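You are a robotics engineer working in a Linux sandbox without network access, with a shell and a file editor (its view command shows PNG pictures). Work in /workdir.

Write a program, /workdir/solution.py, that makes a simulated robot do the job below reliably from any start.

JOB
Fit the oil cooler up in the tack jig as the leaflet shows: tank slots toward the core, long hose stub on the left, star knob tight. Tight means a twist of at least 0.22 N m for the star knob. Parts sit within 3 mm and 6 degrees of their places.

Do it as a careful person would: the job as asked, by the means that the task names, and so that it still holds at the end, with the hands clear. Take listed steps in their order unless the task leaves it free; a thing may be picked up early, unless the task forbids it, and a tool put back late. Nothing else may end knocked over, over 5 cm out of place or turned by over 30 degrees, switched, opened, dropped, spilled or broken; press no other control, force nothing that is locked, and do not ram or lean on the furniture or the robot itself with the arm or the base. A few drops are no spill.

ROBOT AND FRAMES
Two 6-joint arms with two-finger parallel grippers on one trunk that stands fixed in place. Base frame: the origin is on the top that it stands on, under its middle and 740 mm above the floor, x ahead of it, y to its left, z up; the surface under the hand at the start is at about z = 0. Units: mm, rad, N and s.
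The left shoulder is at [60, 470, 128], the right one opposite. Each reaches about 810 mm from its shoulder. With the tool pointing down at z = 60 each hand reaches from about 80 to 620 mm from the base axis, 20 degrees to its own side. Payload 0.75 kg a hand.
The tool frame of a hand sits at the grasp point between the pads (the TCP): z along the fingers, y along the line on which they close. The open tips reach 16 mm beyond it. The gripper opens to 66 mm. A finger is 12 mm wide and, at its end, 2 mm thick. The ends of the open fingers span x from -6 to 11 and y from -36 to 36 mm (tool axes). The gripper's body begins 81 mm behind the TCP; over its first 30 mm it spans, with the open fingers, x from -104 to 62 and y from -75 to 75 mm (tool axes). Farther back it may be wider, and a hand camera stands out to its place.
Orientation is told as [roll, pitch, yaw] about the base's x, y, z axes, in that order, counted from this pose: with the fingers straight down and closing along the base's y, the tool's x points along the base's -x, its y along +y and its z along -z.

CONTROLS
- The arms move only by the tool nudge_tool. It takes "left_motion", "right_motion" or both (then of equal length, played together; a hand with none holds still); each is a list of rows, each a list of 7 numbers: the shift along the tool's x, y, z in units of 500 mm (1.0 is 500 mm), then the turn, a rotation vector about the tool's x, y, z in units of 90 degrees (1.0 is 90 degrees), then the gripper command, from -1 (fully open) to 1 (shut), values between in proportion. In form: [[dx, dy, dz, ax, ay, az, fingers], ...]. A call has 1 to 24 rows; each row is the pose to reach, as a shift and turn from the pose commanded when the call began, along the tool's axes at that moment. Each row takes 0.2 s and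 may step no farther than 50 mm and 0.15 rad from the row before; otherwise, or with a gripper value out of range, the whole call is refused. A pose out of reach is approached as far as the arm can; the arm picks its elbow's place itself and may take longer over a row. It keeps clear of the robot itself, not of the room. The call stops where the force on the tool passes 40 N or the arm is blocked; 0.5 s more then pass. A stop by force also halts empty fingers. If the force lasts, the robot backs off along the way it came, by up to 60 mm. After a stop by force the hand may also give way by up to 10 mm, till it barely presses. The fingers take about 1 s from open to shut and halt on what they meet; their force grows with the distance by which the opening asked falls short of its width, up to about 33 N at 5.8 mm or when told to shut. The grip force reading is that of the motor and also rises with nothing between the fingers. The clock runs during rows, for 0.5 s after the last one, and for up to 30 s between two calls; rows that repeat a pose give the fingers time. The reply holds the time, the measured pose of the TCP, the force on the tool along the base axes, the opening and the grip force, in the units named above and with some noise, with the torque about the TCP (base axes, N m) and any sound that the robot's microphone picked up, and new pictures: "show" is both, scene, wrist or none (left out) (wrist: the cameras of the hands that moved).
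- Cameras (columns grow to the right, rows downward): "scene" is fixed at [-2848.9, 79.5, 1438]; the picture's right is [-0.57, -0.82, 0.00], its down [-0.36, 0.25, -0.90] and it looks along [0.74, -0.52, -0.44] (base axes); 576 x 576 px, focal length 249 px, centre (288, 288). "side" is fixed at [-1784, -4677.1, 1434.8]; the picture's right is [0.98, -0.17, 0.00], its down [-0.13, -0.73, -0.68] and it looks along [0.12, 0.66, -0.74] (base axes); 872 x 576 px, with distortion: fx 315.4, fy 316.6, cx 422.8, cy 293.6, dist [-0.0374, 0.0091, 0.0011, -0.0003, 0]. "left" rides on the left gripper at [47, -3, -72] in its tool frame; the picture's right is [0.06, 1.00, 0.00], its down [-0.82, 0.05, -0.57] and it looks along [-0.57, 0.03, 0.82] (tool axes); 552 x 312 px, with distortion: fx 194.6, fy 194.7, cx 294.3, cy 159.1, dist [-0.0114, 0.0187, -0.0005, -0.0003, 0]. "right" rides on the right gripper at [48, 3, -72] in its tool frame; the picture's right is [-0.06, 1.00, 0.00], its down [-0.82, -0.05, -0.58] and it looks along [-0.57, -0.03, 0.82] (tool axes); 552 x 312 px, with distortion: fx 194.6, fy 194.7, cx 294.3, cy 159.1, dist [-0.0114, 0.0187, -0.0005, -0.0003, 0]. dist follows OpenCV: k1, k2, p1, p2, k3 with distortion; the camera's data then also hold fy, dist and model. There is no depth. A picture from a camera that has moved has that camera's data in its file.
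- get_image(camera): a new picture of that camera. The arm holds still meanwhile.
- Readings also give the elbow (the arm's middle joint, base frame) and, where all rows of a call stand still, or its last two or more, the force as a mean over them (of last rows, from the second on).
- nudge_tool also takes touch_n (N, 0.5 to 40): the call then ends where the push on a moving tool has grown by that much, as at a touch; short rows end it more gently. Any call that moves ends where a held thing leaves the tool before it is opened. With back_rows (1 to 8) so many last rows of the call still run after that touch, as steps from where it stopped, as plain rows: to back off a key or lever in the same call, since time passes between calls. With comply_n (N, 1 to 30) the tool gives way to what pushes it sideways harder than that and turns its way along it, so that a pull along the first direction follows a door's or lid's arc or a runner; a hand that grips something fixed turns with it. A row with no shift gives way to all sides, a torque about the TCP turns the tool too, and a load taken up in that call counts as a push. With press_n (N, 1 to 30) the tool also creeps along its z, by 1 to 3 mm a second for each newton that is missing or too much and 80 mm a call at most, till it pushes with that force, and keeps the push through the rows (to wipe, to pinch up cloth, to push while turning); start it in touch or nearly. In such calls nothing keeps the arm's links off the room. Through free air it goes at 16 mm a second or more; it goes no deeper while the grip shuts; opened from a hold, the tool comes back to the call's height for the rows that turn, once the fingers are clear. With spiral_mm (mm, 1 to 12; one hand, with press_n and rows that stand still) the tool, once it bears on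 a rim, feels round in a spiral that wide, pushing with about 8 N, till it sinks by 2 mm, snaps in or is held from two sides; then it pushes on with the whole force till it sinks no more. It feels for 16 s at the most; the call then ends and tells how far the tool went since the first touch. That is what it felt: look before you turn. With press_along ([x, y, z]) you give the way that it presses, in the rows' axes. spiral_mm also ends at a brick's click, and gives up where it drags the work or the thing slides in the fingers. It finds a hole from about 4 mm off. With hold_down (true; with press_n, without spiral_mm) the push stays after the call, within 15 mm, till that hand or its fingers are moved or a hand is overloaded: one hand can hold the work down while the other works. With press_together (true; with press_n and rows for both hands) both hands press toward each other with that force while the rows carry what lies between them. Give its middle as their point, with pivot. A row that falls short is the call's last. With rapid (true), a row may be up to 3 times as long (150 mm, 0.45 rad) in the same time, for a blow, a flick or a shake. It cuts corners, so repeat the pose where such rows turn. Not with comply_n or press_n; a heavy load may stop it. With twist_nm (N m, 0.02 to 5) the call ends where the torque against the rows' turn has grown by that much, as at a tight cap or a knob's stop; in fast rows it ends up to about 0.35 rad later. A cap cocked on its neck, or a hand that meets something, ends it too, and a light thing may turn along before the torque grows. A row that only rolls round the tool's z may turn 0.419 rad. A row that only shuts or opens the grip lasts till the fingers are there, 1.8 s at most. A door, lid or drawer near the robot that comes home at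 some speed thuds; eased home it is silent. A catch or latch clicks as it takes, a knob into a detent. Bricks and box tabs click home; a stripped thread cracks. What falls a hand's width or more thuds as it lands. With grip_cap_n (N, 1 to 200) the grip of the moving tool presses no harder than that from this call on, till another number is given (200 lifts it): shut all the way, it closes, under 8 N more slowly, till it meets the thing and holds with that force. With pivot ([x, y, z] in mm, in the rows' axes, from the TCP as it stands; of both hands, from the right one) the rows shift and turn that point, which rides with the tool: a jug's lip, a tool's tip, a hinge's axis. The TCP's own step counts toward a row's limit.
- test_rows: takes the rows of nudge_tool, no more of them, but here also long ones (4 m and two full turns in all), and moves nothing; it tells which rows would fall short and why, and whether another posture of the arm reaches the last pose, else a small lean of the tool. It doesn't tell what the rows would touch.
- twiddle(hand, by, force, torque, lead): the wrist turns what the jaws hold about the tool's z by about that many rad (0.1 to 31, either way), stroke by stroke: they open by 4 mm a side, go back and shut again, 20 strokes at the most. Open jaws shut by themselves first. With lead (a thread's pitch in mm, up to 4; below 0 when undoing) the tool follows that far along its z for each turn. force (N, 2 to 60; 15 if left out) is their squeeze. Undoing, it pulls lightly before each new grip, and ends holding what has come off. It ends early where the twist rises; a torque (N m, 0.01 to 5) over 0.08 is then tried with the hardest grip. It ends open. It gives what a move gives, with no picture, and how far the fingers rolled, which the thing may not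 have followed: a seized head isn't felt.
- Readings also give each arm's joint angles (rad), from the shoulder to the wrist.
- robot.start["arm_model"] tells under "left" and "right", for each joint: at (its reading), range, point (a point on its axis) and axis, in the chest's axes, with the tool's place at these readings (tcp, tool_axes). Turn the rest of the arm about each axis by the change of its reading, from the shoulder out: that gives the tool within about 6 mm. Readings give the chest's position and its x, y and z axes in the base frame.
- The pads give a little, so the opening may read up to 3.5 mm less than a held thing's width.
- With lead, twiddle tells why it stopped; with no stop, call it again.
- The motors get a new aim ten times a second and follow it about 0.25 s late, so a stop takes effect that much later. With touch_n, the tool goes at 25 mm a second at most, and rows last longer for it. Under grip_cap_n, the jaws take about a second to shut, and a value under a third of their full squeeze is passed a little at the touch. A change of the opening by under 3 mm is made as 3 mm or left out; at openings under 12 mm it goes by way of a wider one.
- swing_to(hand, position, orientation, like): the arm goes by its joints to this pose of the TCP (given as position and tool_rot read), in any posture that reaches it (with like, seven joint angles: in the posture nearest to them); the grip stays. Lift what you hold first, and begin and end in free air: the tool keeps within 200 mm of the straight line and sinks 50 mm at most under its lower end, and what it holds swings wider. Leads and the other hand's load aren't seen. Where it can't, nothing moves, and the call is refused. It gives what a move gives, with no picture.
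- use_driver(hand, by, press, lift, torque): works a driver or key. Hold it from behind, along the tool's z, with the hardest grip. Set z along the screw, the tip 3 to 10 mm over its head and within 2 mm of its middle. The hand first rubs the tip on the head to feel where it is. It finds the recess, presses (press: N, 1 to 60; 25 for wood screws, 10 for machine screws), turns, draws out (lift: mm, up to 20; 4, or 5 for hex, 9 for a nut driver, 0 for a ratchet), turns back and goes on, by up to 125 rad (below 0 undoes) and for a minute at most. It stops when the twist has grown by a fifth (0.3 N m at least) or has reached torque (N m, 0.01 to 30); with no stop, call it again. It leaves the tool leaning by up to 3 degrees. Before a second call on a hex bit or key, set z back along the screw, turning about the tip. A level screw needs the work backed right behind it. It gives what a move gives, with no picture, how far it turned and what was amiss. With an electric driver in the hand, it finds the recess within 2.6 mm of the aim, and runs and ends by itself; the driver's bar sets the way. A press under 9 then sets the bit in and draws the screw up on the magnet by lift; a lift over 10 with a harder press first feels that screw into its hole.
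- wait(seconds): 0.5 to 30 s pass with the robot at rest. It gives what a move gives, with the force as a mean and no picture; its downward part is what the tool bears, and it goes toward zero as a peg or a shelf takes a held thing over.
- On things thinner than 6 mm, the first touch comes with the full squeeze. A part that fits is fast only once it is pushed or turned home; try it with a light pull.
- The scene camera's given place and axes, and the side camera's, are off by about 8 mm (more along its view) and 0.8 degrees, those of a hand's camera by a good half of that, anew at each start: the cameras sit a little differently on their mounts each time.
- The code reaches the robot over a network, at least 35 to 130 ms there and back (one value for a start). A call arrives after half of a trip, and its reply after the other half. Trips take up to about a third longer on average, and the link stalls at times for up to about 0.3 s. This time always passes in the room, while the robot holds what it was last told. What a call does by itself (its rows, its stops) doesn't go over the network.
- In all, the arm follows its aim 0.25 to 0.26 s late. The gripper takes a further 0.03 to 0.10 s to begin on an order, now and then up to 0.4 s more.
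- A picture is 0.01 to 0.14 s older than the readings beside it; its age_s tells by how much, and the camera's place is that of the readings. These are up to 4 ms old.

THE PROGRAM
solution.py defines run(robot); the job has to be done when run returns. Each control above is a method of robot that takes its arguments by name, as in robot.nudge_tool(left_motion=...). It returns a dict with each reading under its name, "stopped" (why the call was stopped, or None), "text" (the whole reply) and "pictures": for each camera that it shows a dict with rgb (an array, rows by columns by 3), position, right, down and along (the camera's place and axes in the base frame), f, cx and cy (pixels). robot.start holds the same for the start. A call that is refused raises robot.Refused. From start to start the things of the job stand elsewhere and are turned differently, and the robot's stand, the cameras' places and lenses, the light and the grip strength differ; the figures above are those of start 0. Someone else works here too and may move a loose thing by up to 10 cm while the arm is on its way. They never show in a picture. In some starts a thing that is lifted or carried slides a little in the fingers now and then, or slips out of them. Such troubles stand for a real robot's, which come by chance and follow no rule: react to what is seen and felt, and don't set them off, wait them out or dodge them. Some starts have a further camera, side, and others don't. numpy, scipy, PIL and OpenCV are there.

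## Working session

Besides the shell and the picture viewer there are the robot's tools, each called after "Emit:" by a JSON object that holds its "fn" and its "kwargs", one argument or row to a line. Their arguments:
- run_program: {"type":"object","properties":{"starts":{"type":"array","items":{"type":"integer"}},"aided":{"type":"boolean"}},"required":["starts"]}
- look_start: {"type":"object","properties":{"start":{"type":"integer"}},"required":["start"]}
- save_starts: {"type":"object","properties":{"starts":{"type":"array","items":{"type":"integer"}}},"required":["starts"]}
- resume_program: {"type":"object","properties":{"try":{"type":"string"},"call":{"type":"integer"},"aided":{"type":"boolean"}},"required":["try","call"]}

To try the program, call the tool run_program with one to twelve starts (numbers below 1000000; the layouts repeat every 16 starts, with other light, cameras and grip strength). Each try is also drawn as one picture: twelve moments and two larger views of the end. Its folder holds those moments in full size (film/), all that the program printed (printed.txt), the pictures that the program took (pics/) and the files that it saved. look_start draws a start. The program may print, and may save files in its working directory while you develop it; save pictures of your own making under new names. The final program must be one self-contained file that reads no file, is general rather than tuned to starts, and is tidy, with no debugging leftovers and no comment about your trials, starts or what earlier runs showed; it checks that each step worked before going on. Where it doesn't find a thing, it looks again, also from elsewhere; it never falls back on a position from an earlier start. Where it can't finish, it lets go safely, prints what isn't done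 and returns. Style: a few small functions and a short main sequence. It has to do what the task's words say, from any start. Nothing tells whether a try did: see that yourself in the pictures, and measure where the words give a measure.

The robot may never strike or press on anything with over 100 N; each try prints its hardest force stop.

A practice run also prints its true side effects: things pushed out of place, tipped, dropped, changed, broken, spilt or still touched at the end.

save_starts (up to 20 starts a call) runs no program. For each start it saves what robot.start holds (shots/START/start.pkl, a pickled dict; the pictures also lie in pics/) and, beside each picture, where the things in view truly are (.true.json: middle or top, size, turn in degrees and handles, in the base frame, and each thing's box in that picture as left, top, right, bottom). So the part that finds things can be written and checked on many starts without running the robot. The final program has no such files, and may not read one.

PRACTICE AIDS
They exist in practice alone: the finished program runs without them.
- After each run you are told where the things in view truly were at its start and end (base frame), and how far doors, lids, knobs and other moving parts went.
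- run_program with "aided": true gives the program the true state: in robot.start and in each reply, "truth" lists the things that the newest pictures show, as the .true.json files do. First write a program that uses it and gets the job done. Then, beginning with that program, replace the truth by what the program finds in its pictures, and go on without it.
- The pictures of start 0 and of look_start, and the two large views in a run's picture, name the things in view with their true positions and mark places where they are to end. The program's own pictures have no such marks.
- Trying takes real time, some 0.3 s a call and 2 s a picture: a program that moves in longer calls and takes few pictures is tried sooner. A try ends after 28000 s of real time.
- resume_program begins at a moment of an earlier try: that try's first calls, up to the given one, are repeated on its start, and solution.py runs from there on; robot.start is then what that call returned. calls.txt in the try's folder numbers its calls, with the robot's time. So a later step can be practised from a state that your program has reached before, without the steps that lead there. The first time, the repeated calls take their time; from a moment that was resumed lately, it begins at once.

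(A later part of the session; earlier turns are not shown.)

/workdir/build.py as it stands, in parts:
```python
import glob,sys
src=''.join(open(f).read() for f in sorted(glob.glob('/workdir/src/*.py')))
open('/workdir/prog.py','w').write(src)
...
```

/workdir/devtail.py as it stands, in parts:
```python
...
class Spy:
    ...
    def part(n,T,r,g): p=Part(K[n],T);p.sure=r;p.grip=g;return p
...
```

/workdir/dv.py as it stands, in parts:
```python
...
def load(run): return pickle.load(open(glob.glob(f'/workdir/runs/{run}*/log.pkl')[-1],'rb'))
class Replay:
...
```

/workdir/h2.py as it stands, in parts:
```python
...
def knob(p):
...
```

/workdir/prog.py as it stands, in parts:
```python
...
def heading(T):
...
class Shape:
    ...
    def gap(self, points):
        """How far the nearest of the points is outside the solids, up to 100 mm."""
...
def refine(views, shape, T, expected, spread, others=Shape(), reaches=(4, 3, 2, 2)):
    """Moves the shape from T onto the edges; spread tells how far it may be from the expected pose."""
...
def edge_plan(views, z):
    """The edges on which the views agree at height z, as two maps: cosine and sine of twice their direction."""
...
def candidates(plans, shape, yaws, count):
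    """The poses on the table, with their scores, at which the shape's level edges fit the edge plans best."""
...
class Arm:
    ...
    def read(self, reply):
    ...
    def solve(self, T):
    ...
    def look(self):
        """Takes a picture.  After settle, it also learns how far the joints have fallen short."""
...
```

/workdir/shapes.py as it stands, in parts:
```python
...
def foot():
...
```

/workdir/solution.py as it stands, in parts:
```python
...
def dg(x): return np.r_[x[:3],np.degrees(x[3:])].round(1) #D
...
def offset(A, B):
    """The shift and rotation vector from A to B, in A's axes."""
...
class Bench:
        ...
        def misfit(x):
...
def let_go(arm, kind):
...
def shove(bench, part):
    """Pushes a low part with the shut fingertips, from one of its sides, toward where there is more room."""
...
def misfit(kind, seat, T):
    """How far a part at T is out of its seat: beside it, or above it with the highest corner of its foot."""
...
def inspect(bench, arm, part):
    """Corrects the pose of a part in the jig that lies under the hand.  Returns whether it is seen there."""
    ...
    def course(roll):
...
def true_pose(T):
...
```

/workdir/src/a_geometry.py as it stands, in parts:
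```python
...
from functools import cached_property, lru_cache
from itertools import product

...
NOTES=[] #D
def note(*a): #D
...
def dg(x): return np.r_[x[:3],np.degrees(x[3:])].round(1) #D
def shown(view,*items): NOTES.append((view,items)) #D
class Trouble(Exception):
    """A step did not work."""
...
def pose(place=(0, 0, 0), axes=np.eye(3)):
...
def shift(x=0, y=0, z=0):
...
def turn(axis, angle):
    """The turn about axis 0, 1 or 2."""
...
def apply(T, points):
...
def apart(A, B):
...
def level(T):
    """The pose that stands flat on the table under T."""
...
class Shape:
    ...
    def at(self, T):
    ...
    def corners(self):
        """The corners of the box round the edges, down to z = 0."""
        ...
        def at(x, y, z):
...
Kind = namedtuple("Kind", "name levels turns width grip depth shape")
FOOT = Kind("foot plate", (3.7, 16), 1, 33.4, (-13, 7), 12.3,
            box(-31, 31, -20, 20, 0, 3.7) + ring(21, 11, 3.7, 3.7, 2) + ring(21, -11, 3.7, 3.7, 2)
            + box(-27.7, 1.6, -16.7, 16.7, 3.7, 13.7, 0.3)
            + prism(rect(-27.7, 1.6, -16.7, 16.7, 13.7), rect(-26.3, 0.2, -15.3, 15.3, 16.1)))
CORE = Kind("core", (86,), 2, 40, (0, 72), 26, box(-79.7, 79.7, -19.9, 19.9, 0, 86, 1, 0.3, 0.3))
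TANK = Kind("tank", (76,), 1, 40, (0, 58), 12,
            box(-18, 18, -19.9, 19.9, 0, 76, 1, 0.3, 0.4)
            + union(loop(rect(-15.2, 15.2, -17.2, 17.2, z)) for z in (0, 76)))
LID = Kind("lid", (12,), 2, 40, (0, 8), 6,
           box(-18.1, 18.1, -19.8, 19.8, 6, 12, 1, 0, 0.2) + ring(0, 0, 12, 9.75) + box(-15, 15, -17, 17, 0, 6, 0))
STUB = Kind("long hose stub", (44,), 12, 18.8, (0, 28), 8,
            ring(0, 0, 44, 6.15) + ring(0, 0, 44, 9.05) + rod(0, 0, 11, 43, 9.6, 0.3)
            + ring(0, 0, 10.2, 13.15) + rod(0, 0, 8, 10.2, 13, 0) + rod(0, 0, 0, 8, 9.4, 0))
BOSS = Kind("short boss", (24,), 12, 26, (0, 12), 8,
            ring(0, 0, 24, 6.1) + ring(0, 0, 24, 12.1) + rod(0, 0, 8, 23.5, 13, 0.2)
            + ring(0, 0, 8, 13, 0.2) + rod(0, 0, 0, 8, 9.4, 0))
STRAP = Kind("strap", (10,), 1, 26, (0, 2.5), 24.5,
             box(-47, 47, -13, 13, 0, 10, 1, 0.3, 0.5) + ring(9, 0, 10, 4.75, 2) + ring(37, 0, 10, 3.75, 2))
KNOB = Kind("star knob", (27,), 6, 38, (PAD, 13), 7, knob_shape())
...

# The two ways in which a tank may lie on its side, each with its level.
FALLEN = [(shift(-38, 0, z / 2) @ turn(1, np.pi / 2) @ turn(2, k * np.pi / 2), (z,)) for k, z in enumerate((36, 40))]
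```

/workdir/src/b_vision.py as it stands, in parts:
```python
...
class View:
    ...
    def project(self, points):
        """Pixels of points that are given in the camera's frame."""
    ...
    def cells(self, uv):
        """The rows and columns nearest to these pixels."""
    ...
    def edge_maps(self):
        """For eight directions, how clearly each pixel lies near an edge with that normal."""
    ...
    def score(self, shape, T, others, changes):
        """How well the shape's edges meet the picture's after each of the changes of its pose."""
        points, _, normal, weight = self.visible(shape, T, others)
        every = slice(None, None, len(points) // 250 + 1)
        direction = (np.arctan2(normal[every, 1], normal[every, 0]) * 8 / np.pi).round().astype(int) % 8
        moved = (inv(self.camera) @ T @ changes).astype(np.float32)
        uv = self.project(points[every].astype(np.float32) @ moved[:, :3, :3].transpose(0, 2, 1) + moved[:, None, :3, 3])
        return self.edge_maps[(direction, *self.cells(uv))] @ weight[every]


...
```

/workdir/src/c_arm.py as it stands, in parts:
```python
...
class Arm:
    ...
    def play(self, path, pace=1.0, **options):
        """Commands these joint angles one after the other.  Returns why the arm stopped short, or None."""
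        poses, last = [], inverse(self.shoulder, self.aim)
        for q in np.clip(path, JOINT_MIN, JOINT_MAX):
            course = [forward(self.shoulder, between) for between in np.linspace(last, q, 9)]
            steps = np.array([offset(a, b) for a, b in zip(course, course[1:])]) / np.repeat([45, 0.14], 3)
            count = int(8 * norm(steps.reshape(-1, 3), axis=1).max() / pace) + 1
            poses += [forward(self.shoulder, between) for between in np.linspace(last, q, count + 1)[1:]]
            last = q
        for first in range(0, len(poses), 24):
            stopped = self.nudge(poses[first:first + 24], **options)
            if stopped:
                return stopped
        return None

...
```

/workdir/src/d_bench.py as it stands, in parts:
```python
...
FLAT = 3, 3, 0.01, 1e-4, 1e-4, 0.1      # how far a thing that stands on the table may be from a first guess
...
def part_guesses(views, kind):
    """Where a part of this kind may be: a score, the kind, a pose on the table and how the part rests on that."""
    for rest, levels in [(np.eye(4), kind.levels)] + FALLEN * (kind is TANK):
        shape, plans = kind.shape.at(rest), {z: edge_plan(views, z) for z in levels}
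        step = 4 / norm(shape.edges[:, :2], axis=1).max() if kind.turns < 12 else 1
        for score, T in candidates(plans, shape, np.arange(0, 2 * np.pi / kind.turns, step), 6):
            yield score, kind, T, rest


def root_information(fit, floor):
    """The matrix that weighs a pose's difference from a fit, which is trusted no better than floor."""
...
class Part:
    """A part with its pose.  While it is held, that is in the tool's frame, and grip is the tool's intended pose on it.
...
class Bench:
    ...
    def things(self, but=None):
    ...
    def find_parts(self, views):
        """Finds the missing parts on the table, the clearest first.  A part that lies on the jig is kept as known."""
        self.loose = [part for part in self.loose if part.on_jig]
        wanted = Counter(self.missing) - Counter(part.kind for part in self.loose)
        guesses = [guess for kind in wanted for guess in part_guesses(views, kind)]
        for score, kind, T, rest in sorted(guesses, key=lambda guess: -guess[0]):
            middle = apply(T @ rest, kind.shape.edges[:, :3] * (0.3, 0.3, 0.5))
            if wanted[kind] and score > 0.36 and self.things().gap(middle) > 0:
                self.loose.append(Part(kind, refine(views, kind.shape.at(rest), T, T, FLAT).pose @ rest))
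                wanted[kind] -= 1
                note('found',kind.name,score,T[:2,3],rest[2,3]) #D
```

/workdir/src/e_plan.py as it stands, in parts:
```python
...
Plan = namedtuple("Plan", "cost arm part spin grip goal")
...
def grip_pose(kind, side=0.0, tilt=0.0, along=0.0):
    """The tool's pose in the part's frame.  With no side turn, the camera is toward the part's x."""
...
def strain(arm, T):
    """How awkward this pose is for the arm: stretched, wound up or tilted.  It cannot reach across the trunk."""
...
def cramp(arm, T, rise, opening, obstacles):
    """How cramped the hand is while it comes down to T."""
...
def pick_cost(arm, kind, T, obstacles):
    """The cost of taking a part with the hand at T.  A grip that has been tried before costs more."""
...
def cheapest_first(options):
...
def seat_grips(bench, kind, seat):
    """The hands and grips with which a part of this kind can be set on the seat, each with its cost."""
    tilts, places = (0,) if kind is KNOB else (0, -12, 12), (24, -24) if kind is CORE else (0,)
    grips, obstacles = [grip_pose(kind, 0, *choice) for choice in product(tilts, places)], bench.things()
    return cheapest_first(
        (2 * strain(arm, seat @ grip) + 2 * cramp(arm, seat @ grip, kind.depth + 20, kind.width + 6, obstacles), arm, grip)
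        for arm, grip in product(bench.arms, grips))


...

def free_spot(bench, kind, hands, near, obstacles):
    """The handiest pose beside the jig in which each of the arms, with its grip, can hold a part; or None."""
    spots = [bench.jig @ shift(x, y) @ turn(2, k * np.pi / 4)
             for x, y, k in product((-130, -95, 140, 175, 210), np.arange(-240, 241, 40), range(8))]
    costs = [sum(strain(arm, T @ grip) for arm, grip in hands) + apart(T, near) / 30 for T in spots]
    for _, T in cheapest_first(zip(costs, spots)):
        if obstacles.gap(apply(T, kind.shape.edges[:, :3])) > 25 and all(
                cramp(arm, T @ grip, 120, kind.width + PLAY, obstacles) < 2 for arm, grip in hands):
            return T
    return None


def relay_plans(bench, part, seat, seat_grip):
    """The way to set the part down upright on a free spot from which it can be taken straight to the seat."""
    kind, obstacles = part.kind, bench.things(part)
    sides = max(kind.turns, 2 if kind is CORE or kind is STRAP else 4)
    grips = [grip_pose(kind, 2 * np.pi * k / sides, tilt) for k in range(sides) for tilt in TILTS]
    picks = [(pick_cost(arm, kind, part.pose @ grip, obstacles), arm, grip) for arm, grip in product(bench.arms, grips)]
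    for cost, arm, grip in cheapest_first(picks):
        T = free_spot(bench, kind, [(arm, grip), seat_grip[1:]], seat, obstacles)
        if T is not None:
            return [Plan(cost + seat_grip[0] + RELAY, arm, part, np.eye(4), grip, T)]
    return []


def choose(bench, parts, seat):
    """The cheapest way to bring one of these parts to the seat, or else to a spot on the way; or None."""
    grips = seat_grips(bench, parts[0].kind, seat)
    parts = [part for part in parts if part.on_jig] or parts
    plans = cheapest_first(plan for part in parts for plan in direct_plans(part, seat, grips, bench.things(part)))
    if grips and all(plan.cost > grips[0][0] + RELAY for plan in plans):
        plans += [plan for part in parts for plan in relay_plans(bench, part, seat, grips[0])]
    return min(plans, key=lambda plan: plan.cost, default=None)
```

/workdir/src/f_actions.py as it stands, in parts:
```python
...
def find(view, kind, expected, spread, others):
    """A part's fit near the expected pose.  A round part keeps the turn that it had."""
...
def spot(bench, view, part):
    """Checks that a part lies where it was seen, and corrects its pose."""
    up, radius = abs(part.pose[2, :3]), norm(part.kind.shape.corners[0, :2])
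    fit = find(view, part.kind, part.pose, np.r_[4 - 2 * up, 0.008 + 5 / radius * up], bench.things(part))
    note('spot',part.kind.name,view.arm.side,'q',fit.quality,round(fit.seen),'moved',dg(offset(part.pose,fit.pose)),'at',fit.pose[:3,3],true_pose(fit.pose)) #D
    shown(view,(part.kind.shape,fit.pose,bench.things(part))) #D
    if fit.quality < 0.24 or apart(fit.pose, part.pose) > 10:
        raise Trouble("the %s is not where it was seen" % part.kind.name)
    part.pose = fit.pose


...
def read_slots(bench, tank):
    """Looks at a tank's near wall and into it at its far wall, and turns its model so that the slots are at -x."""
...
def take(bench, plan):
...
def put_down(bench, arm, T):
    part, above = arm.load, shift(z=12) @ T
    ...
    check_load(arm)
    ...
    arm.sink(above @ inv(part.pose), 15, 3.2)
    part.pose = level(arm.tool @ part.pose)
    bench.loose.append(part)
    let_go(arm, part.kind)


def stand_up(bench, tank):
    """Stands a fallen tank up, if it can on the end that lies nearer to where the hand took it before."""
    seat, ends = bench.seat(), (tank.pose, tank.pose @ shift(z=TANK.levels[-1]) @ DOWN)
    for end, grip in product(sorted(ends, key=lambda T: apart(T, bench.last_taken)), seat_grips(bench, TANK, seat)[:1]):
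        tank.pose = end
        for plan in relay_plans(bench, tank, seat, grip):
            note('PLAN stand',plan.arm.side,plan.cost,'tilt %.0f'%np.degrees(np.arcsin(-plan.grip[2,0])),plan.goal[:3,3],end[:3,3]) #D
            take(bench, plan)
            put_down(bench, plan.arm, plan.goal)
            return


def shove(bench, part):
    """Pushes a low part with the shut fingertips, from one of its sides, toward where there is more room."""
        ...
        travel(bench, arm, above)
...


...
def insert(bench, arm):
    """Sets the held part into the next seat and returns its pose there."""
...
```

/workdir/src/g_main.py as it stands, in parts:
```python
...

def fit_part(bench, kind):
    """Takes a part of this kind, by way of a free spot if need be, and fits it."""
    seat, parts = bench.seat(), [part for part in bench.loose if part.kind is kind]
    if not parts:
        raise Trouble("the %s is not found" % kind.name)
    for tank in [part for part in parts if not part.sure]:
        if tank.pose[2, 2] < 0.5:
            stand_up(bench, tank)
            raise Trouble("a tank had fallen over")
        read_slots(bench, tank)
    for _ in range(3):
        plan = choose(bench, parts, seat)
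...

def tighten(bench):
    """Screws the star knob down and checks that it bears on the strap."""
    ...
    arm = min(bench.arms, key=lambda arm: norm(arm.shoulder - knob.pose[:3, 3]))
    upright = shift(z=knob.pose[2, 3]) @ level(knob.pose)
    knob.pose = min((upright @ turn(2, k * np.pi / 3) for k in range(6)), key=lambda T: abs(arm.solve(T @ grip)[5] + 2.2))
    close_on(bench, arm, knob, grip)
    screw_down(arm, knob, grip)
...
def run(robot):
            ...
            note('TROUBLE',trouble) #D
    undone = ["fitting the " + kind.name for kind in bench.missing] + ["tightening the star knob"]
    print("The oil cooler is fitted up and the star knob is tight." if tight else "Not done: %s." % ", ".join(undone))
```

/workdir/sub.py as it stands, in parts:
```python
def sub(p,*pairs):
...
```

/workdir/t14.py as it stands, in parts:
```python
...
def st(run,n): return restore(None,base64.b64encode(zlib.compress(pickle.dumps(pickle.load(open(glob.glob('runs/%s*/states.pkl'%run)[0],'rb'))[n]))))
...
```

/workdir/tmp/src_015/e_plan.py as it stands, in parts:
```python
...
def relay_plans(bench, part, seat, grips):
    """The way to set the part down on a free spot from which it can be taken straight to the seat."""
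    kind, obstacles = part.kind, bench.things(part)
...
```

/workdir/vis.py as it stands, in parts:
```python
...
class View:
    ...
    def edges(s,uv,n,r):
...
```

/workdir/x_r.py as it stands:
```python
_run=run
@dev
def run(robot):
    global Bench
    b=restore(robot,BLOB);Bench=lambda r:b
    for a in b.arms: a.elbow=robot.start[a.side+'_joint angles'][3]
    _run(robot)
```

```bash
cd /workdir && export OMP_NUM_THREADS=1 OPENBLAS_NUM_THREADS=1 && cp -r src old/src_030 && cat sub.py && cat > tmp/ed.py <<'EOF'
import sys;sys.path.insert(0,'/workdir')
from sub import sub
sub('src/a_geometry.py','''# The two ways in which a tank may lie on its side, each with its level.
FALLEN = [(shift(-38, 0, z / 2) @ turn(1, np.pi / 2) @ turn(2, k * np.pi / 2), (z,)) for k, z in enumerate((36, 40))]
''','''# The two ways in which a tank may lie on its side, with its foot toward -x.
FALLEN = [Kind("fallen tank", (z,), 2, width, (0, z / 2 - 3), 0,
               TANK.shape.at(shift(-38, 0, z / 2) @ turn(1, np.pi / 2) @ turn(2, spin)))
          for z, width, spin in ((36, 40, 0), (40, 36, np.pi / 2))]
''')
sub('src/d_bench.py','''    """Where a part of this kind may be: a score, the kind, a pose on the table and how the part rests on that."""
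    for rest, levels in [(np.eye(4), kind.levels)] + FALLEN * (kind is TANK):
        shape, plans = kind.shape.at(rest), {z: edge_plan(views, z) for z in levels}
        step = 4 / norm(shape.edges[:, :2], axis=1).max() if kind.turns < 12 else 1
        for score, T in candidates(plans, shape, np.arange(0, 2 * np.pi / kind.turns, step), 6):
            yield score, kind, T, rest
''','''    """Where a part of this kind may be: a score, the kind, the kind as which it rests there, and its pose."""
    for form in [kind] + FALLEN * (kind is TANK):
        plans = {z: edge_plan(views, z) for z in form.levels}
        step = 4 / norm(form.shape.edges[:, :2], axis=1).max() if form.turns < 12 else 1
        for score, T in candidates(plans, form.shape, np.arange(0, 2 * np.pi / form.turns, step), 6):
            yield score * (1 if form is kind else 0.75), kind, form, T
''','''        for score, kind, T, rest in sorted(guesses, key=lambda guess: -guess[0]):
            middle = apply(T @ rest, kind.shape.edges[:, :3] * (0.3, 0.3, 0.5))
''','''        for score, kind, form, T in sorted(guesses, key=lambda guess: -guess[0]):
            middle = apply(T, form.shape.edges[:, :3] * (0.3, 0.3, 0.5))
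''','''Part(kind, refine(views, kind.shape.at(rest), T, T, FLAT).pose @ rest))''','''Part(form, refine(views, form.shape, T, T, FLAT).pose))''',
'''note('found',kind.name,score,T[:2,3],rest[2,3])''','''note('found',form.name,score,T[:2,3])''')
sub('src/e_plan.py','''def free_spot(bench, kind, hands, near, obstacles):
    """The handiest pose beside the jig in which each of the arms, with its grip, can hold a part; or None."""
    spots = [bench.jig @ shift(x, y) @ turn(2, k * np.pi / 4)
''','''def free_spot(bench, kind, hands, near, obstacles, rest=np.eye(4)):
    """The handiest pose beside the jig in which each of the arms, with its grip, can hold a part; or None."""
    spots = [bench.jig @ shift(x, y) @ turn(2, k * np.pi / 4) @ rest
''','''    """The way to set the part down upright on a free spot''','''    """The way to set the part down on a free spot''',
'''2 if kind is CORE or kind is STRAP else 4)''','''2 if kind in (CORE, STRAP, *FALLEN) else 4)''',
'''def choose(bench''','''def stand_plans(bench, tank):
    """The moves that stand a fallen tank on its foot.  If no hand can do that where it lies, it is moved first."""
    kind, obstacles = tank.kind, bench.things(tank)
    upright = turn(1, -np.pi / 2) @ shift(38, 0, -kind.levels[0] / 2)
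    grips = grip_pose(kind, 0, 42, 16), grip_pose(kind, np.pi, -42, 16)
    picks = [(pick_cost(arm, kind, tank.pose @ grip, obstacles), arm, grip) for arm, grip in product(bench.arms, grips)]
    for cost, arm, grip in sorted(picks, key=lambda pick: (pick[0], norm(pick[1].shoulder - tank.pose[:3, 3]))):
        goal = free_spot(bench, kind, [(arm, grip)], tank.pose, obstacles, upright)
        plans = [] if cost < np.inf else relay_plans(bench, tank, tank.pose, (0, arm, grip))
        if goal is not None and (plans or cost < np.inf):
            return plans + [Plan(cost, arm, tank, np.eye(4), grip, goal)]
    return []


def choose(bench''')
s=open('src/f_actions.py').read()
a=s.index('def stand_up');b=s.index('def shove')
s=s[:a]+'''def stand_up(bench, tank):
    """Stands a fallen tank up.  Its foot is the end that lies nearer to where the hand took it before."""
    tank.pose = min(tank.pose, tank.pose @ turn(2, np.pi), key=lambda T: apart(T @ shift(-38), bench.last_taken))
    for plan in stand_plans(bench, tank):
        note('PLAN stand',plan.arm.side,plan.cost,'tilt %.0f'%np.degrees(np.arcsin(-plan.grip[2,0])),plan.goal[:3,3]) #D
        take(bench, plan)
        put_down(bench, plan.arm, plan.goal)


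'''+s[b:]
open('src/f_actions.py','w').write(s)
sub('src/f_actions.py','''    part.pose = level(arm.tool @ part.pose)
''','''    part.pose = shift(*(arm.tool @ part.pose - T)[:2, 3]) @ T
''','''    up, radius = abs(part.pose[2, :3]), norm(part.kind.shape.corners[0, :2])
    fit = find(view, part.kind, part.pose, np.r_[4 - 2 * up, 0.008 + 5 / radius * up], bench.things(part))
''','''    spread = 4, 4, 2, 0.008, 0.008, 0.008 + 5 / norm(part.kind.shape.corners[0, :2])
    fit = find(view, part.kind, part.pose, spread, bench.things(part))
''')
sub('src/g_main.py','''    if not parts:
        raise Trouble("the %s is not found" % kind.name)
    for tank in [part for part in parts if not part.sure]:
        if tank.pose[2, 2] < 0.5:
            stand_up(bench, tank)
            raise Trouble("a tank had fallen over")
        read_slots(bench, tank)
''','''    for tank in [part for part in bench.loose if kind is TANK and part.kind in FALLEN]:
        stand_up(bench, tank)
        raise Trouble("a tank had fallen over")
    if not parts:
        raise Trouble("the %s is not found" % kind.name)
    for tank in [part for part in parts if not part.sure]:
        read_slots(bench, tank)
''')
EOF
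python3 tmp/ed.py && python3 build.py && rm tmp/b55.pkl && cat > t18.py <<'EOF'
from t14 import *
import os
if not os.path.exists('tmp/b55.pkl'):
    run,n0='029_start55',155
    r=Replay('030_start55');b=st(run,n0)
    for a in b.arms: a.robot=r
    imgs=[i for i,l in enumerate(r.log) if l[0]=='get_image']
    views=[]
    for i in imgs[:18]:
        side=r.log[i][1]['camera'];arm=b.arms[side=='right'];arm.wanted=None;arm.read(r.log[i-1][2]);r.i=i-1;views.append(arm.look())
    b.find_parts(views);print(NOTES)
    pickle.dump([(p.kind.name,p.kind.width,p.pose) for p in b.loose],open('tmp/b55.pkl','wb'))
b=st('029_start55',155)
K={(k.name,k.width):k for k in(FOOT,CORE,TANK,LID,STUB,BOSS,STRAP,KNOB,*FALLEN)}
b.loose=[Part(K[n,w],T) for n,w,T in pickle.load(open('tmp/b55.pkl','rb'))]
def desc(tank,plans):
    return [(p.arm.side,round(p.cost),'tilt %.0f'%np.degrees(np.arcsin(-p.grip[2,0])),p.goal[:3,3].round().tolist(),(p.goal@p.grip)[:3,2].round(2).tolist(),p.arm.solve(p.goal@p.grip).round(2).tolist()) for p in plans]
if __name__=='__main__':
  tank=[p for p in b.loose if p.kind in FALLEN][0]
  for k in range(2):
    t=time.time();print(tank.pose[:3,3],tank.pose[:3,0],desc(tank,stand_plans(b,tank)),time.time()-t)
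    tank.pose=tank.pose@turn(2,np.pi)
  for g in (grip_pose(tank.kind, 0, 42, 16), grip_pose(tank.kind, np.pi, -42, 16)): print(g)
EOF
python3 t18.py
```

```text
def sub(p,*pairs):
    s=open(p).read()
    for a,b in zip(pairs[::2],pairs[1::2]):
        assert s.count(a)==1,(p,a,s.count(a))
        s=s.replace(a,b)
    open(p,'w').write(s)
['found lid 0.78 [156. -64.]', 'found short boss 0.78 [ 394. -250.]', 'found strap 0.78 [418. 106.]', 'found long hose stub 0.71 [246. 476.]', 'found lid 0.70 [502.  66.]', 'found fallen tank 0.56 [ 422. -198.]', 'found star knob 0.55 [ 370. -314.]']
[ 422.63 -197.52    0.  ] [ 0.99  0.14 -0.  ] [] 1.591686725616455
[ 422.63 -197.52    0.  ] [-0.99 -0.14  0.  ] [] 2.4902091026306152
[[ 0.74 -0.    0.67  3.36]
 [-0.   -1.   -0.    0.  ]
 [ 0.67  0.   -0.74 28.61]
 [ 0.    0.    0.    1.  ]]
[[-0.74  0.    0.67  8.56]
 [ 0.    1.   -0.    0.  ]
 [-0.67  0.   -0.74 33.29]
 [ 0.    0.    0.    1.  ]]
```

```bash
cd /workdir && export OMP_NUM_THREADS=1 OPENBLAS_NUM_THREADS=1 && sed -i 's/grip_pose(kind, 0, 42, 16), grip_pose(kind, np.pi, -42, 16)/grip_pose(kind, 0, -42, 16), grip_pose(kind, np.pi, 42, 16)/' src/e_plan.py && python3 build.py && cat >> t18.py <<'EOF'
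  rng=np.random.default_rng(1);ok=0;n=0
  for i in range(40):
    tank.kind=FALLEN[i%2]
    tank.pose=shift(rng.uniform(120,540),rng.uniform(-380,480))@turn(2,rng.uniform(0,6.28))
    if b.things(tank).gap(tank.shape.edges[:,:3])<8: continue
    pl=stand_plans(b,tank);n+=1;ok+=bool(pl)
    print(tank.pose[:2,3].round(),np.degrees(heading(tank.pose)).round(),[d[:4] for d in desc(tank,pl)])
  print(ok,n)
EOF
python3 t18.py
```

```text
Traceback (most recent call last):
  File "/workdir/t18.py", line 21, in <module>
    t=time.time();print(tank.pose[:3,3],tank.pose[:3,0],desc(tank,stand_plans(b,tank)),time.time()-t)
                                                        ~~~~^^^^^^^^^^^^^^^^^^^^^^^^^^
  File "/workdir/t18.py", line 17, in desc
    return [(p.arm.side,round(p.cost),'tilt %.0f'%np.degrees(np.arcsin(-p.grip[2,0])),p.goal[:3,3].round().tolist(),(p.goal@p.grip)[:3,2].round(2).tolist(),p.arm.solve(p.goal@p.grip).round(2).tolist()) for p in plans]
                        ~~~~~^^^^^^^^
OverflowError: cannot convert float infinity to integer
```

```bash
cd /workdir && export OMP_NUM_THREADS=1 OPENBLAS_NUM_THREADS=1 && sed -i 's/round(p.cost)/"%.0f"%p.cost/' t18.py && python3 t18.py
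```

```text
[ 422.63 -197.52    0.  ] [ 0.99  0.14 -0.  ] [('right', '42', 'tilt 0', [420.0, -189.0, 0.0], [-0.0, 0.0, -1.0], [0.66, 0.47, 1.56, 0.0, 1.11, -1.78]), ('right', 'inf', 'tilt 42', [435.0, -203.0, 38.0], [0.53, -0.52, -0.67], [1.01, 0.56, 1.55, -0.83, 1.37, -1.1])] 0.7567124366760254
[ 422.63 -197.52    0.  ] [-0.99 -0.14  0.  ] [('right', '42', 'tilt 0', [420.0, -189.0, 0.0], [0.0, -0.0, -1.0], [0.65, 0.48, 1.55, 0.0, 1.11, 1.35]), ('right', 'inf', 'tilt 42', [435.0, -203.0, 38.0], [0.53, -0.52, -0.67], [1.01, 0.56, 1.55, -0.83, 1.37, -1.1])] 0.7499940395355225
[[ 0.74 -0.    0.67  3.36]
 [-0.   -1.   -0.    0.  ]
 [ 0.67  0.   -0.74 28.61]
 [ 0.    0.    0.    1.  ]]
[[-0.74  0.    0.67  8.56]
 [ 0.    1.   -0.    0.  ]
 [-0.67  0.   -0.74 33.29]
 [ 0.    0.    0.    1.  ]]
[335. 437.] 52.0 [('left', '22', 'tilt -42', [381.0, 309.0, 38.0])]
[ 518. -112.] 152.0 [('right', '23', 'tilt 42', [475.0, -109.0, 38.0])]
[468. -28.] -162.0 [('right', '24', 'tilt 42', [454.0, -11.0, 38.0])]
[132. 268.] -166.0 [('left', '22', 'tilt -42', [126.0, 274.0, 38.0])]
[258. 298.] 109.0 [('left', '24', 'tilt 42', [159.0, 302.0, 38.0])]
[ 310. -265.] 145.0 [('right', '23', 'tilt -42', [405.0, -189.0, 38.0])]
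[ 205. -154.] -90.0 [('right', '24', 'tilt 42', [168.0, -151.0, 38.0])]
[524. 243.] -165.0 [('left', '23', 'tilt 42', [470.0, 251.0, 38.0])]
[ 236. -242.] -11.0 [('right', '25', 'tilt 42', [170.0, -191.0, 38.0])]
[ 337. -280.] -136.0 []
[137.  75.] 165.0 [('left', '42', 'tilt 0', [113.0, 128.0, 0.0]), ('left', 'inf', 'tilt 42', [126.0, 116.0, 38.0])]
[146. 172.] -53.0 [('left', '42', 'tilt 0', [112.0, 168.0, 0.0]), ('left', 'inf', 'tilt 42', [132.0, 169.0, 38.0])]
[ 369. -156.] -58.0 [('right', '24', 'tilt -42', [385.0, -171.0, 38.0])]
[182. 325.] -114.0 [('left', '23', 'tilt -42', [159.0, 276.0, 38.0])]
[ 451. -215.] -71.0 [('right', '24', 'tilt -42', [435.0, -203.0, 38.0])]
[ 200. -310.] -52.0 [('right', '22', 'tilt -42', [163.0, -204.0, 38.0])]
[482. 374.] 170.0 [('left', '41', 'tilt 0', [451.0, 291.0, 0.0]), ('left', 'inf', 'tilt 42', [451.0, 311.0, 38.0])]
[ 235. -374.] -128.0 [('right', '41', 'tilt 0', [150.0, -191.0, 0.0]), ('right', 'inf', 'tilt 42', [168.0, -191.0, 38.0])]
[422. 339.] 101.0 [('left', '22', 'tilt -42', [430.0, 305.0, 38.0])]
[ 525. -251.] 174.0 [('right', '24', 'tilt -42', [470.0, -203.0, 38.0])]
[496. -16.] -148.0 [('right', '23', 'tilt 42', [454.0, -11.0, 38.0])]
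[130. 199.] -29.0 [('left', '42', 'tilt 0', [112.0, 208.0, 0.0]), ('left', 'inf', 'tilt 42', [132.0, 209.0, 38.0])]
[467. 382.] -122.0 [('left', '23', 'tilt -42', [464.0, 304.0, 38.0])]
[223. 281.] 76.0 [('left', '24', 'tilt 42', [166.0, 289.0, 38.0])]
[ 469. -326.] -63.0 [('right', '22', 'tilt -42', [468.0, -201.0, 38.0])]
[ 122. -154.] 152.0 [('right', '43', 'tilt 0', [115.0, -152.0, 0.0]), ('right', 'inf', 'tilt 42', [130.0, -151.0, 38.0])]
[484. 164.] -68.0 [('left', '44', 'tilt 0', [452.0, 211.0, 0.0]), ('left', 'inf', 'tilt 42', [452.0, 193.0, 38.0])]
[ 538. -171.] 92.0 [('right', '50', 'tilt 0', [455.0, -149.0, 0.0]), ('right', 'inf', 'tilt 42', [473.0, -189.0, 38.0])]
[ 151. -158.] -85.0 [('right', '41', 'tilt 0', [150.0, -191.0, 0.0]), ('right', 'inf', 'tilt 42', [130.0, -151.0, 38.0])]
28 29
```

```bash
cd /workdir && python3 build.py x_r.py 029_start55 155
```

```text
(no output)
```

Emit:
{"fn": "resume_program", "kwargs": {
  "try": "029_start55",
  "call": 155,
  "aided": true
}}

```text
start 55: the program ran to its end; ended at 1118 s after 410 calls; force stops 0; side effects: none; picture: runs/031_start55/film.png
truly, at the start (base frame, mm): small core middle [495.0, 425.0, 43.0], turned -131.0 degrees; hold-down strap middle [423.0, 105.0, 5.0], turned 134.0 degrees; foot plate middle [72.0, 170.0, 8.0], turned 117.0 degrees; slotted tank middle [304.0, 321.0, 38.0], turned 39.0 degrees; tank lid middle [507.0, 65.0, 6.0], turned -62.0 degrees; foot plate middle [428.0, -38.0, 8.0], turned 101.0 degrees; slotted tank middle [482.0, -191.0, 38.0], turned -81.0 degrees; long hose stub middle [253.0, 475.0, 22.0], turned -121.0 degrees; short threaded boss middle [397.0, -250.0, 12.0], turned 84.0 degrees; star knob middle [373.0, -315.0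, 14.0], turned 12.0 degrees; tack jig middle [271.0, 50.0, 61.0], turned -90.0 degrees
truly, at the end (base frame, mm): small core middle [249.0, 50.0, 55.0], turned 90.0 degrees; hold-down strap middle [282.0, 50.0, 103.0], turned -90.0 degrees; slotted tank middle [249.0, 148.0, 54.0], turned 91.0 degrees; tank lid middle [248.0, -49.0, 92.0], turned -90.0 degrees; foot plate middle [248.0, -62.0, 20.0], turned -90.0 degrees; slotted tank middle [248.0, -49.0, 54.0], turned -90.0 degrees; tank lid middle [249.0, 148.0, 92.0], turned -90.0 degrees; long hose stub middle [250.0, 148.0, 112.0], turned 161.0 degrees; short threaded boss middle [248.0, -49.0, 102.0], turned 144.0 degrees; star knob middle [290.0, 50.0, 122.0], turned 65.0 degrees; wide fin middle [247.0, -495.0, 5.0], turned -90.0 degrees; wide fin middle [332.0, -495.0, 5.0], turned -90.0 degrees; narrow fin middle [407.0, -495.0, 5.0], turned -90.0 degrees; long bar middle [460.0, -495.0, 5.0], turned -90.0 degrees; long bar middle [505.0, -495.0, 5.0], turned -90.0 degrees; short bar middle [355.0, -685.0, 5.0], turned 0.0 degrees
Trouble: a tank had fallen over.
The oil cooler is fitted up and the star knob is tight.
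t 1117.5 calls 411 cpu 143
```

```bash
cd /workdir && head -50 runs/031*/notes.txt | cut -c1-230
```

```text
#39 follow [np.float64(0.4422138938684657), np.float64(0.4422317692768314)] [ 0.2  0.2 -0.  -0.   0.  -0.1]
#39 found short boss 0.79 [ 394. -250.]
#39 found lid 0.78 [158. -64.]
#39 found strap 0.78 [418. 106.]
#39 found lid 0.69 [502.  66.]
#39 found long hose stub 0.68 [246. 476.]
#39 found fallen tank 0.55 [ 422. -198.]
#39 found star knob 0.55 [ 370. -314.]
#39 PLAN stand right 36.25 tilt 42 [ 434.54 -203.12   38.  ]
#41   route (12, np.int64(110), False)
#42 spot fallen tank right q 0.45 80 moved [ 2.6 -1.2 -1.8 -0.   0.   0.5] at [ 419.88 -196.57   -1.76] ('slotted tank', [426.0, -198.0, 20.0], -82.0)
#42   err [-8.1 -0.9  2.1  0.1 -0.8 -0. ] trim [ 7. -1. -8. 17. 14. -8.]
#44 spot fallen tank right q 0.43 106 moved [-0.2  0.  -0.1 -0.   0.   0.1] at [ 420.1  -196.55   -1.85] ('slotted tank', [426.0, -198.0, 20.0], -82.0)
#44   err [-0.5  0.5  0.6  0.3  0.2  0.5] trim [ 8. -4. -3.  8. 10. -6.]
#48   down err [ 0.6  0.6  0.6 -0.2 -0.2 -0.3]
#50   width 35.00 36 [-0.5  0.8  0.4 -0.1 -0.2 -0.4]
#52   route (12, np.int64(170), False)
#53   held q 0.67 0.67 158 [-0.2  0.1 -0.2 -0.   0.8  0.1] w 35.00
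#58 TROUBLE a tank had fallen over
#95 follow [np.float64(0.4285450828337569), np.float64(0.4282752819998861)] [-0.1  0.1 -0.  -0.   0.  -0.1]
#95 found strap 0.77 [418. 106.]
#95 found short boss 0.77 [ 394. -250.]
#95 found lid 0.77 [158. -64.]
#95 found long hose stub 0.74 [246. 476.]
#95 found tank 0.72 [ 422. -188.]
#95 found lid 0.68 [502.  68.]
#95 found star knob 0.53 [ 370. -314.]
#96   route (12, np.int64(95), False)
#97 spot tank right q 0.56 156 moved [ 0.8 -0.8 -2.1 -0.  -0.   0.4] at [ 420.41 -188.38   -2.07] ('slotted tank', [425.0, -189.0, 38.0], 45.0)
#97 SLOTS 0.06 0.00 yaw 45.58 ('slotted tank', [425.0, -189.0, 38.0], 45.0)
#97 PLAN tank right 32.04 tilt 0 [244.08 -49.25  16.  ]
#99   route (12, np.int64(125), False)
#100 spot tank right q 0.78 157 moved [ 0.3 -1.1  0.5 -0.  -0.1 -0.1] at [ 421.36 -188.94   -1.58] ('slotted tank', [425.0, -189.0, 38.0], 45.0)
#100   err [ 0.3 -1.9  2.5 -0.1  0.   0.2] trim [ 5. -1. -8.  1. 13.  7.]
#102 spot tank right q 0.77 156 moved [-0.1 -0.3  0.  -0.1 -0.  -0. ] at [ 421.54 -189.25   -1.57] ('slotted tank', [425.0, -189.0, 38.0], 45.0)
#102   err [ 0.5 -0.1 -0.8  0.4 -0.2 -0.2] trim [ 6. -3. -1. -3.  5. 12.]
#104   down err [ 1.4 -1.4  1.6  0.4 -0.2 -0.2]
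#106   width 38.90 40 [ 1.  -1.5  2.   0.4 -0.3 -0.1]
#108   route (12, np.int64(170), False)
#109   held q 0.57 0.58 163 [ 0.9 -0.1 -0.4 -0.  -0.3  0.1] w 38.90 scene q 0.61 587 [-1.3 -0.2  0.2  0.3  0.1  0.2] EST tank [-0.5  0.3  0.4]
#111   held q 0.56 0.56 163 [-0.1 -0.1  0.2 -0.1  0.1  0.1] w 38.90 scene q 0.66 488 [-1.  -0.3  0.4  0.3  0.1  0.2] EST tank [0.1 0.3 0.3]
#111 align tank [ 0.1 -0.5 -1.7  0.3 -0.   0. ] trim [  0.   3. -21.  10.  17.   2.]
#114   held q 0.57 0.57 163 [ 0.  -0.1 -0.  -0.1  0.1  0.1] w 38.90 scene q 0.67 417 [-0.6 -0.5  0.2  0.2  0.1  0.2] EST tank [-0.4 -0.1  0.2]
#114 SEATED tank [-0.3 -0.1  0.2 -0.  -0.2  0. ] 0.32 ('slotted tank', [248.0, -49.0, 54.0], -90.0)
#118 FINAL tank q 0.63 [ 0.5 -0.7 -0.2  0.1 -0.1  0.1] 0.83 ('slotted tank', [247.0, -49.0, 54.0], -90.0)
#118 PLAN lid left 35.44 tilt 0 [242.94 148.77  85.99]
#121   route (12, np.int64(125), False)
#122 spot lid left q 0.82 111 moved [ 0.5 -0.4  1.6 -0.  -0.  -0.1] at [157.26 -63.94   1.65] ('tank lid', [161.0, -63.0, 6.0], -109.0)
#122   err [ 0.  -0.9  9.2 -0.   0.2  0.1] trim [  2. -21. -18.  -1.  16.  -1.]
#124 spot lid left q 0.82 111 moved [ 0.2  0.2 -0.1 -0.  -0.1 -0.1] at [157.18 -63.71   1.6 ] ('tank lid', [161.0, -63.0, 6.0], -109.0)
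```

```bash
cd /workdir && python3 build.py final && awk 'length>120{print FILENAME": "FNR": "length": "$0}' solution.py; wc solution.py; python3 -m pyflakes solution.py 2>&1 | head; python3 -m pycodestyle --max-line-length=120 solution.py 2>&1 | head
```

```text
solution.py: 353: 121:         uv = self.project(points[every].astype(np.float32) @ moved[:, :3, :3].transpose(0, 2, 1) + moved[:, None, :3, 3])
solution.py: 622: 123:             points = np.vstack([points, self.load.shape.edges[:, :3], apply(self.load.pose, self.load.kind.shape.corners)])
solution.py: 626: 123:             across = np.vstack([np.linspace(a, b, int(abs(a - b).max() / 0.05) + 2) for a, b in zip(corners, corners[1:])])
solution.py: 732: 121:             self.sightings.append((view.arm, view.joints, inv(self.jig) @ fit.pose, root_information(fit, (0.7, 0.002))))
solution.py: 878: 123:         (2 * strain(arm, seat @ grip) + 2 * cramp(arm, seat @ grip, kind.depth + 20, kind.width + 6, obstacles), arm, grip)
solution.py: 1246: 122:     knob.pose = min((upright @ turn(2, k * np.pi / 3) for k in range(6)), key=lambda T: abs(arm.solve(T @ grip)[5] + 2.2))
 1270  8153 60915 solution.py
python3.13: No module named pyflakes
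python3.13: No module named pycodestyle
```

```bash
cd /workdir && cat > tmp/ed.py <<'EOF'
import sys;sys.path.insert(0,'/workdir')
from sub import sub
sub('src/b_vision.py','''        uv = self.project(points[every].astype(np.float32) @ moved[:, :3, :3].transpose(0, 2, 1) + moved[:, None, :3, 3])
''','''        inside = points[every].astype(np.float32) @ moved[:, :3, :3].transpose(0, 2, 1) + moved[:, None, :3, 3]
''','''self.edge_maps[(direction, *self.cells(uv))] @ weight[every]''','''self.edge_maps[(direction, *self.cells(self.project(inside)))] @ weight[every]''')
sub('src/c_arm.py','''            points = np.vstack([points, self.load.shape.edges[:, :3], apply(self.load.pose, self.load.kind.shape.corners)])
''','''            shape = self.load.kind.shape
            points = np.vstack([points, apply(self.load.pose, np.vstack([shape.edges[:, :3], shape.corners]))])
''','''            across = np.vstack([np.linspace(a, b, int(abs(a - b).max() / 0.05) + 2) for a, b in zip(corners, corners[1:])])
''','''            across = np.vstack([np.linspace(a, b, int(abs(a - b).max() / 0.05) + 2) for a, b in pairwise(corners)])
''','''for a, b in zip(course, course[1:])''','''for a, b in pairwise(course)''')
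sub('src/a_geometry.py','from itertools import product','from itertools import pairwise, product','''def shown(view,*items): NOTES.append((view,items)) #D
class''','''def shown(view,*items): NOTES.append((view,items)) #D
class''')
sub('src/d_bench.py','''            self.sightings.append((view.arm, view.joints, inv(self.jig) @ fit.pose, root_information(fit, (0.7, 0.002))))
''','''            camera = inv(self.jig) @ fit.pose
            self.sightings.append((view.arm, view.joints, camera, root_information(fit, (0.7, 0.002))))
''')
sub('src/e_plan.py','''    return cheapest_first(
        (2 * strain(arm, seat @ grip) + 2 * cramp(arm, seat @ grip, kind.depth + 20, kind.width + 6, obstacles), arm, grip)
        for arm, grip in product(bench.arms, grips))
''','''
    def cost(arm, T):
        return 2 * (strain(arm, T) + cramp(arm, T, kind.depth + 20, kind.width + 6, obstacles))

    return cheapest_first((cost(arm, seat @ grip), arm, grip) for arm, grip in product(bench.arms, grips))
''')
sub('src/g_main.py','''    upright = shift(z=knob.pose[2, 3]) @ level(knob.pose)
    knob.pose = min((upright @ turn(2, k * np.pi / 3) for k in range(6)), key=lambda T: abs(arm.solve(T @ grip)[5] + 2.2))
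''','''    alike = [shift(z=knob.pose[2, 3]) @ level(knob.pose) @ turn(2, k * np.pi / 3) for k in range(6)]
    knob.pose = min(alike, key=lambda T: abs(arm.solve(T @ grip)[5] + 2.2))
''','''    undone = ["fitting the " + kind.name for kind in bench.missing] + ["tightening the star knob"]
    print("The oil cooler is fitted up and the star knob is tight." if tight else "Not done: %s." % ", ".join(undone))
''','''    undone = ["fitting a " + kind.name for kind in bench.missing] + ["tightening the star knob"]
    print("The oil cooler is fitted up and the star knob is tight." if tight else "Not done: %s." % ", ".join(undone))
''')
EOF
python3 tmp/ed.py && python3 build.py final && python3 - <<'EOF'
import ast,re,collections
s=open('/workdir/solution.py').read();t=ast.parse(s)
names=collections.Counter(re.findall(r'[A-Za-z_]\w*',s))
for n in ast.walk(t):
    if isinstance(n,(ast.FunctionDef,ast.ClassDef)) and names[n.name]<2: print('unused def',n.name)
    if isinstance(n,ast.FunctionDef):
        st={x.id for x in ast.walk(n) if isinstance(x,ast.Name) and isinstance(x.ctx,ast.Store)}|{a.arg for a in n.args.args}
        ld={x.id for x in ast.walk(n) if isinstance(x,ast.Name) and isinstance(x.ctx,ast.Load)}
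        if st-ld-{'_','self'}: print(n.name,st-ld)
        if n.end_lineno-n.lineno>24: print('long',n.name,n.end_lineno-n.lineno)
    if isinstance(n,ast.Attribute) and isinstance(n.ctx,ast.Store) and names[n.attr]<2: print('attr',n.attr)
    if isinstance(n,(ast.Import,ast.ImportFrom)):
        for a in n.names:
            if names[a.asname or a.name]<2: print('import',a.name)
for n in t.body:
    if isinstance(n,ast.Assign):
        for x in ast.walk(n):
            if isinstance(x,ast.Name) and isinstance(x.ctx,ast.Store) and names[x.id]<2: print('const',x.id)
print([w for w in ('note','shown','true_pose','NOTES','truth','#D','open(') if w in s])
EOF
awk 'length>120' solution.py; sed -n 1,30p solution.py; grep -n "note" solution.py
```

```text
long fit_part 29
unused def run
unused def __add__
['note']
"""Fits the oil cooler up in its tack jig, guided by the two hand cameras.

Every thing is a wire model that is fitted to the edges in the pictures.  The fingers and the jig calibrate
the cameras and the arms.  Poses are 4 x 4 matrices in the base frame; lengths are in mm, angles in rad.
"""
from collections import Counter, namedtuple
from contextlib import suppress
from copy import copy
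from functools import cached_property, lru_cache
from itertools import pairwise, product

import cv2
import numpy as np
from numpy.linalg import inv, norm, solve
from scipy.spatial import ConvexHull
from scipy.spatial.transform import Rotation


class Trouble(Exception):
    """A step did not work."""


# ---------------------------------------------------------------- poses

def pose(place=(0, 0, 0), axes=np.eye(3)):
    T = np.eye(4)
    T[:3, :3], T[:3, 3] = axes, place
    return T


729:            self.note_sighting(view, fit)
731:    def note_sighting(self, view, fit):
767:            self.note_sighting(view, sight(view, JIG.at(self.jig), np.repeat([2, 0.005], 3)))
```

```bash
cd /workdir && cat > tmp/ed.py <<'EOF'
s=open('src/g_main.py').read()
a=s.index('def fit_part');b=s.index('def tighten')
s=s[:a]+'''def ready_parts(bench, kind):
    """The loose parts of this kind.  Tanks have to stand upright, and their slots have to be seen first."""
    fallen = [part for part in bench.loose if part.kind in FALLEN]
    if fallen and kind is TANK:
        stand_up(bench, fallen[0])
        raise Trouble("a tank had fallen over")
    parts = [part for part in bench.loose if part.kind is kind]
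    if not parts:
        raise Trouble("the %s is not found" % kind.name)
    for tank in [part for part in parts if not part.sure]:
        read_slots(bench, tank)
    return parts


def fetch(bench, kind):
    """Takes a part of this kind, by way of a free spot if need be.  Returns the arm that holds it."""
    seat, parts = bench.seat(), ready_parts(bench, kind)
    for _ in range(3):
        plan = choose(bench, parts, seat)
        if not plan:
            if parts[0].pose[2, 3] + kind.levels[-1] < 30:
                shove(bench, parts[0])
            raise Trouble("there was no room to take the " + kind.name)
        note('PLAN',kind.name,plan.arm.side,plan.cost,'tilt %.0f'%np.degrees(np.arcsin(-plan.grip[2,0])),plan.goal[:3,3]) #D
        take(bench, plan)
        if plan.goal is seat:
            return plan.arm
        put_down(bench, plan.arm, plan.goal)
    raise Trouble("no hand can bring the %s to the jig" % kind.name)


def fit_part(bench, kind):
    """Fits a part of this kind in the next seat and checks that it stays there."""
    arm = fetch(bench, kind)
    part = arm.load
    part.pose = insert(bench, arm)
    let_go(arm, kind)
    seat = bench.seat() #D
    seen = inspect(bench, arm, part)
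    note('FINAL',kind.name,'q',part.q,dg(offset(seat,part.pose)),misfit(kind,seat,part.pose),true_pose(part.pose)) #D
    if not seen or misfit(kind, bench.seat(), part.pose) > 3.5:
        bench.loose += [part] * seen
        raise Trouble("the %s has not stayed in its seat" % kind.name)
    bench.fitted.append(part)


'''+s[b:]
open('src/g_main.py','w').write(s)
EOF
python3 tmp/ed.py && python3 build.py final && python3 -c "import solution" && cp solution.py old/final_032.py && cp -r src old/src_032
```

```text
(no output)
```

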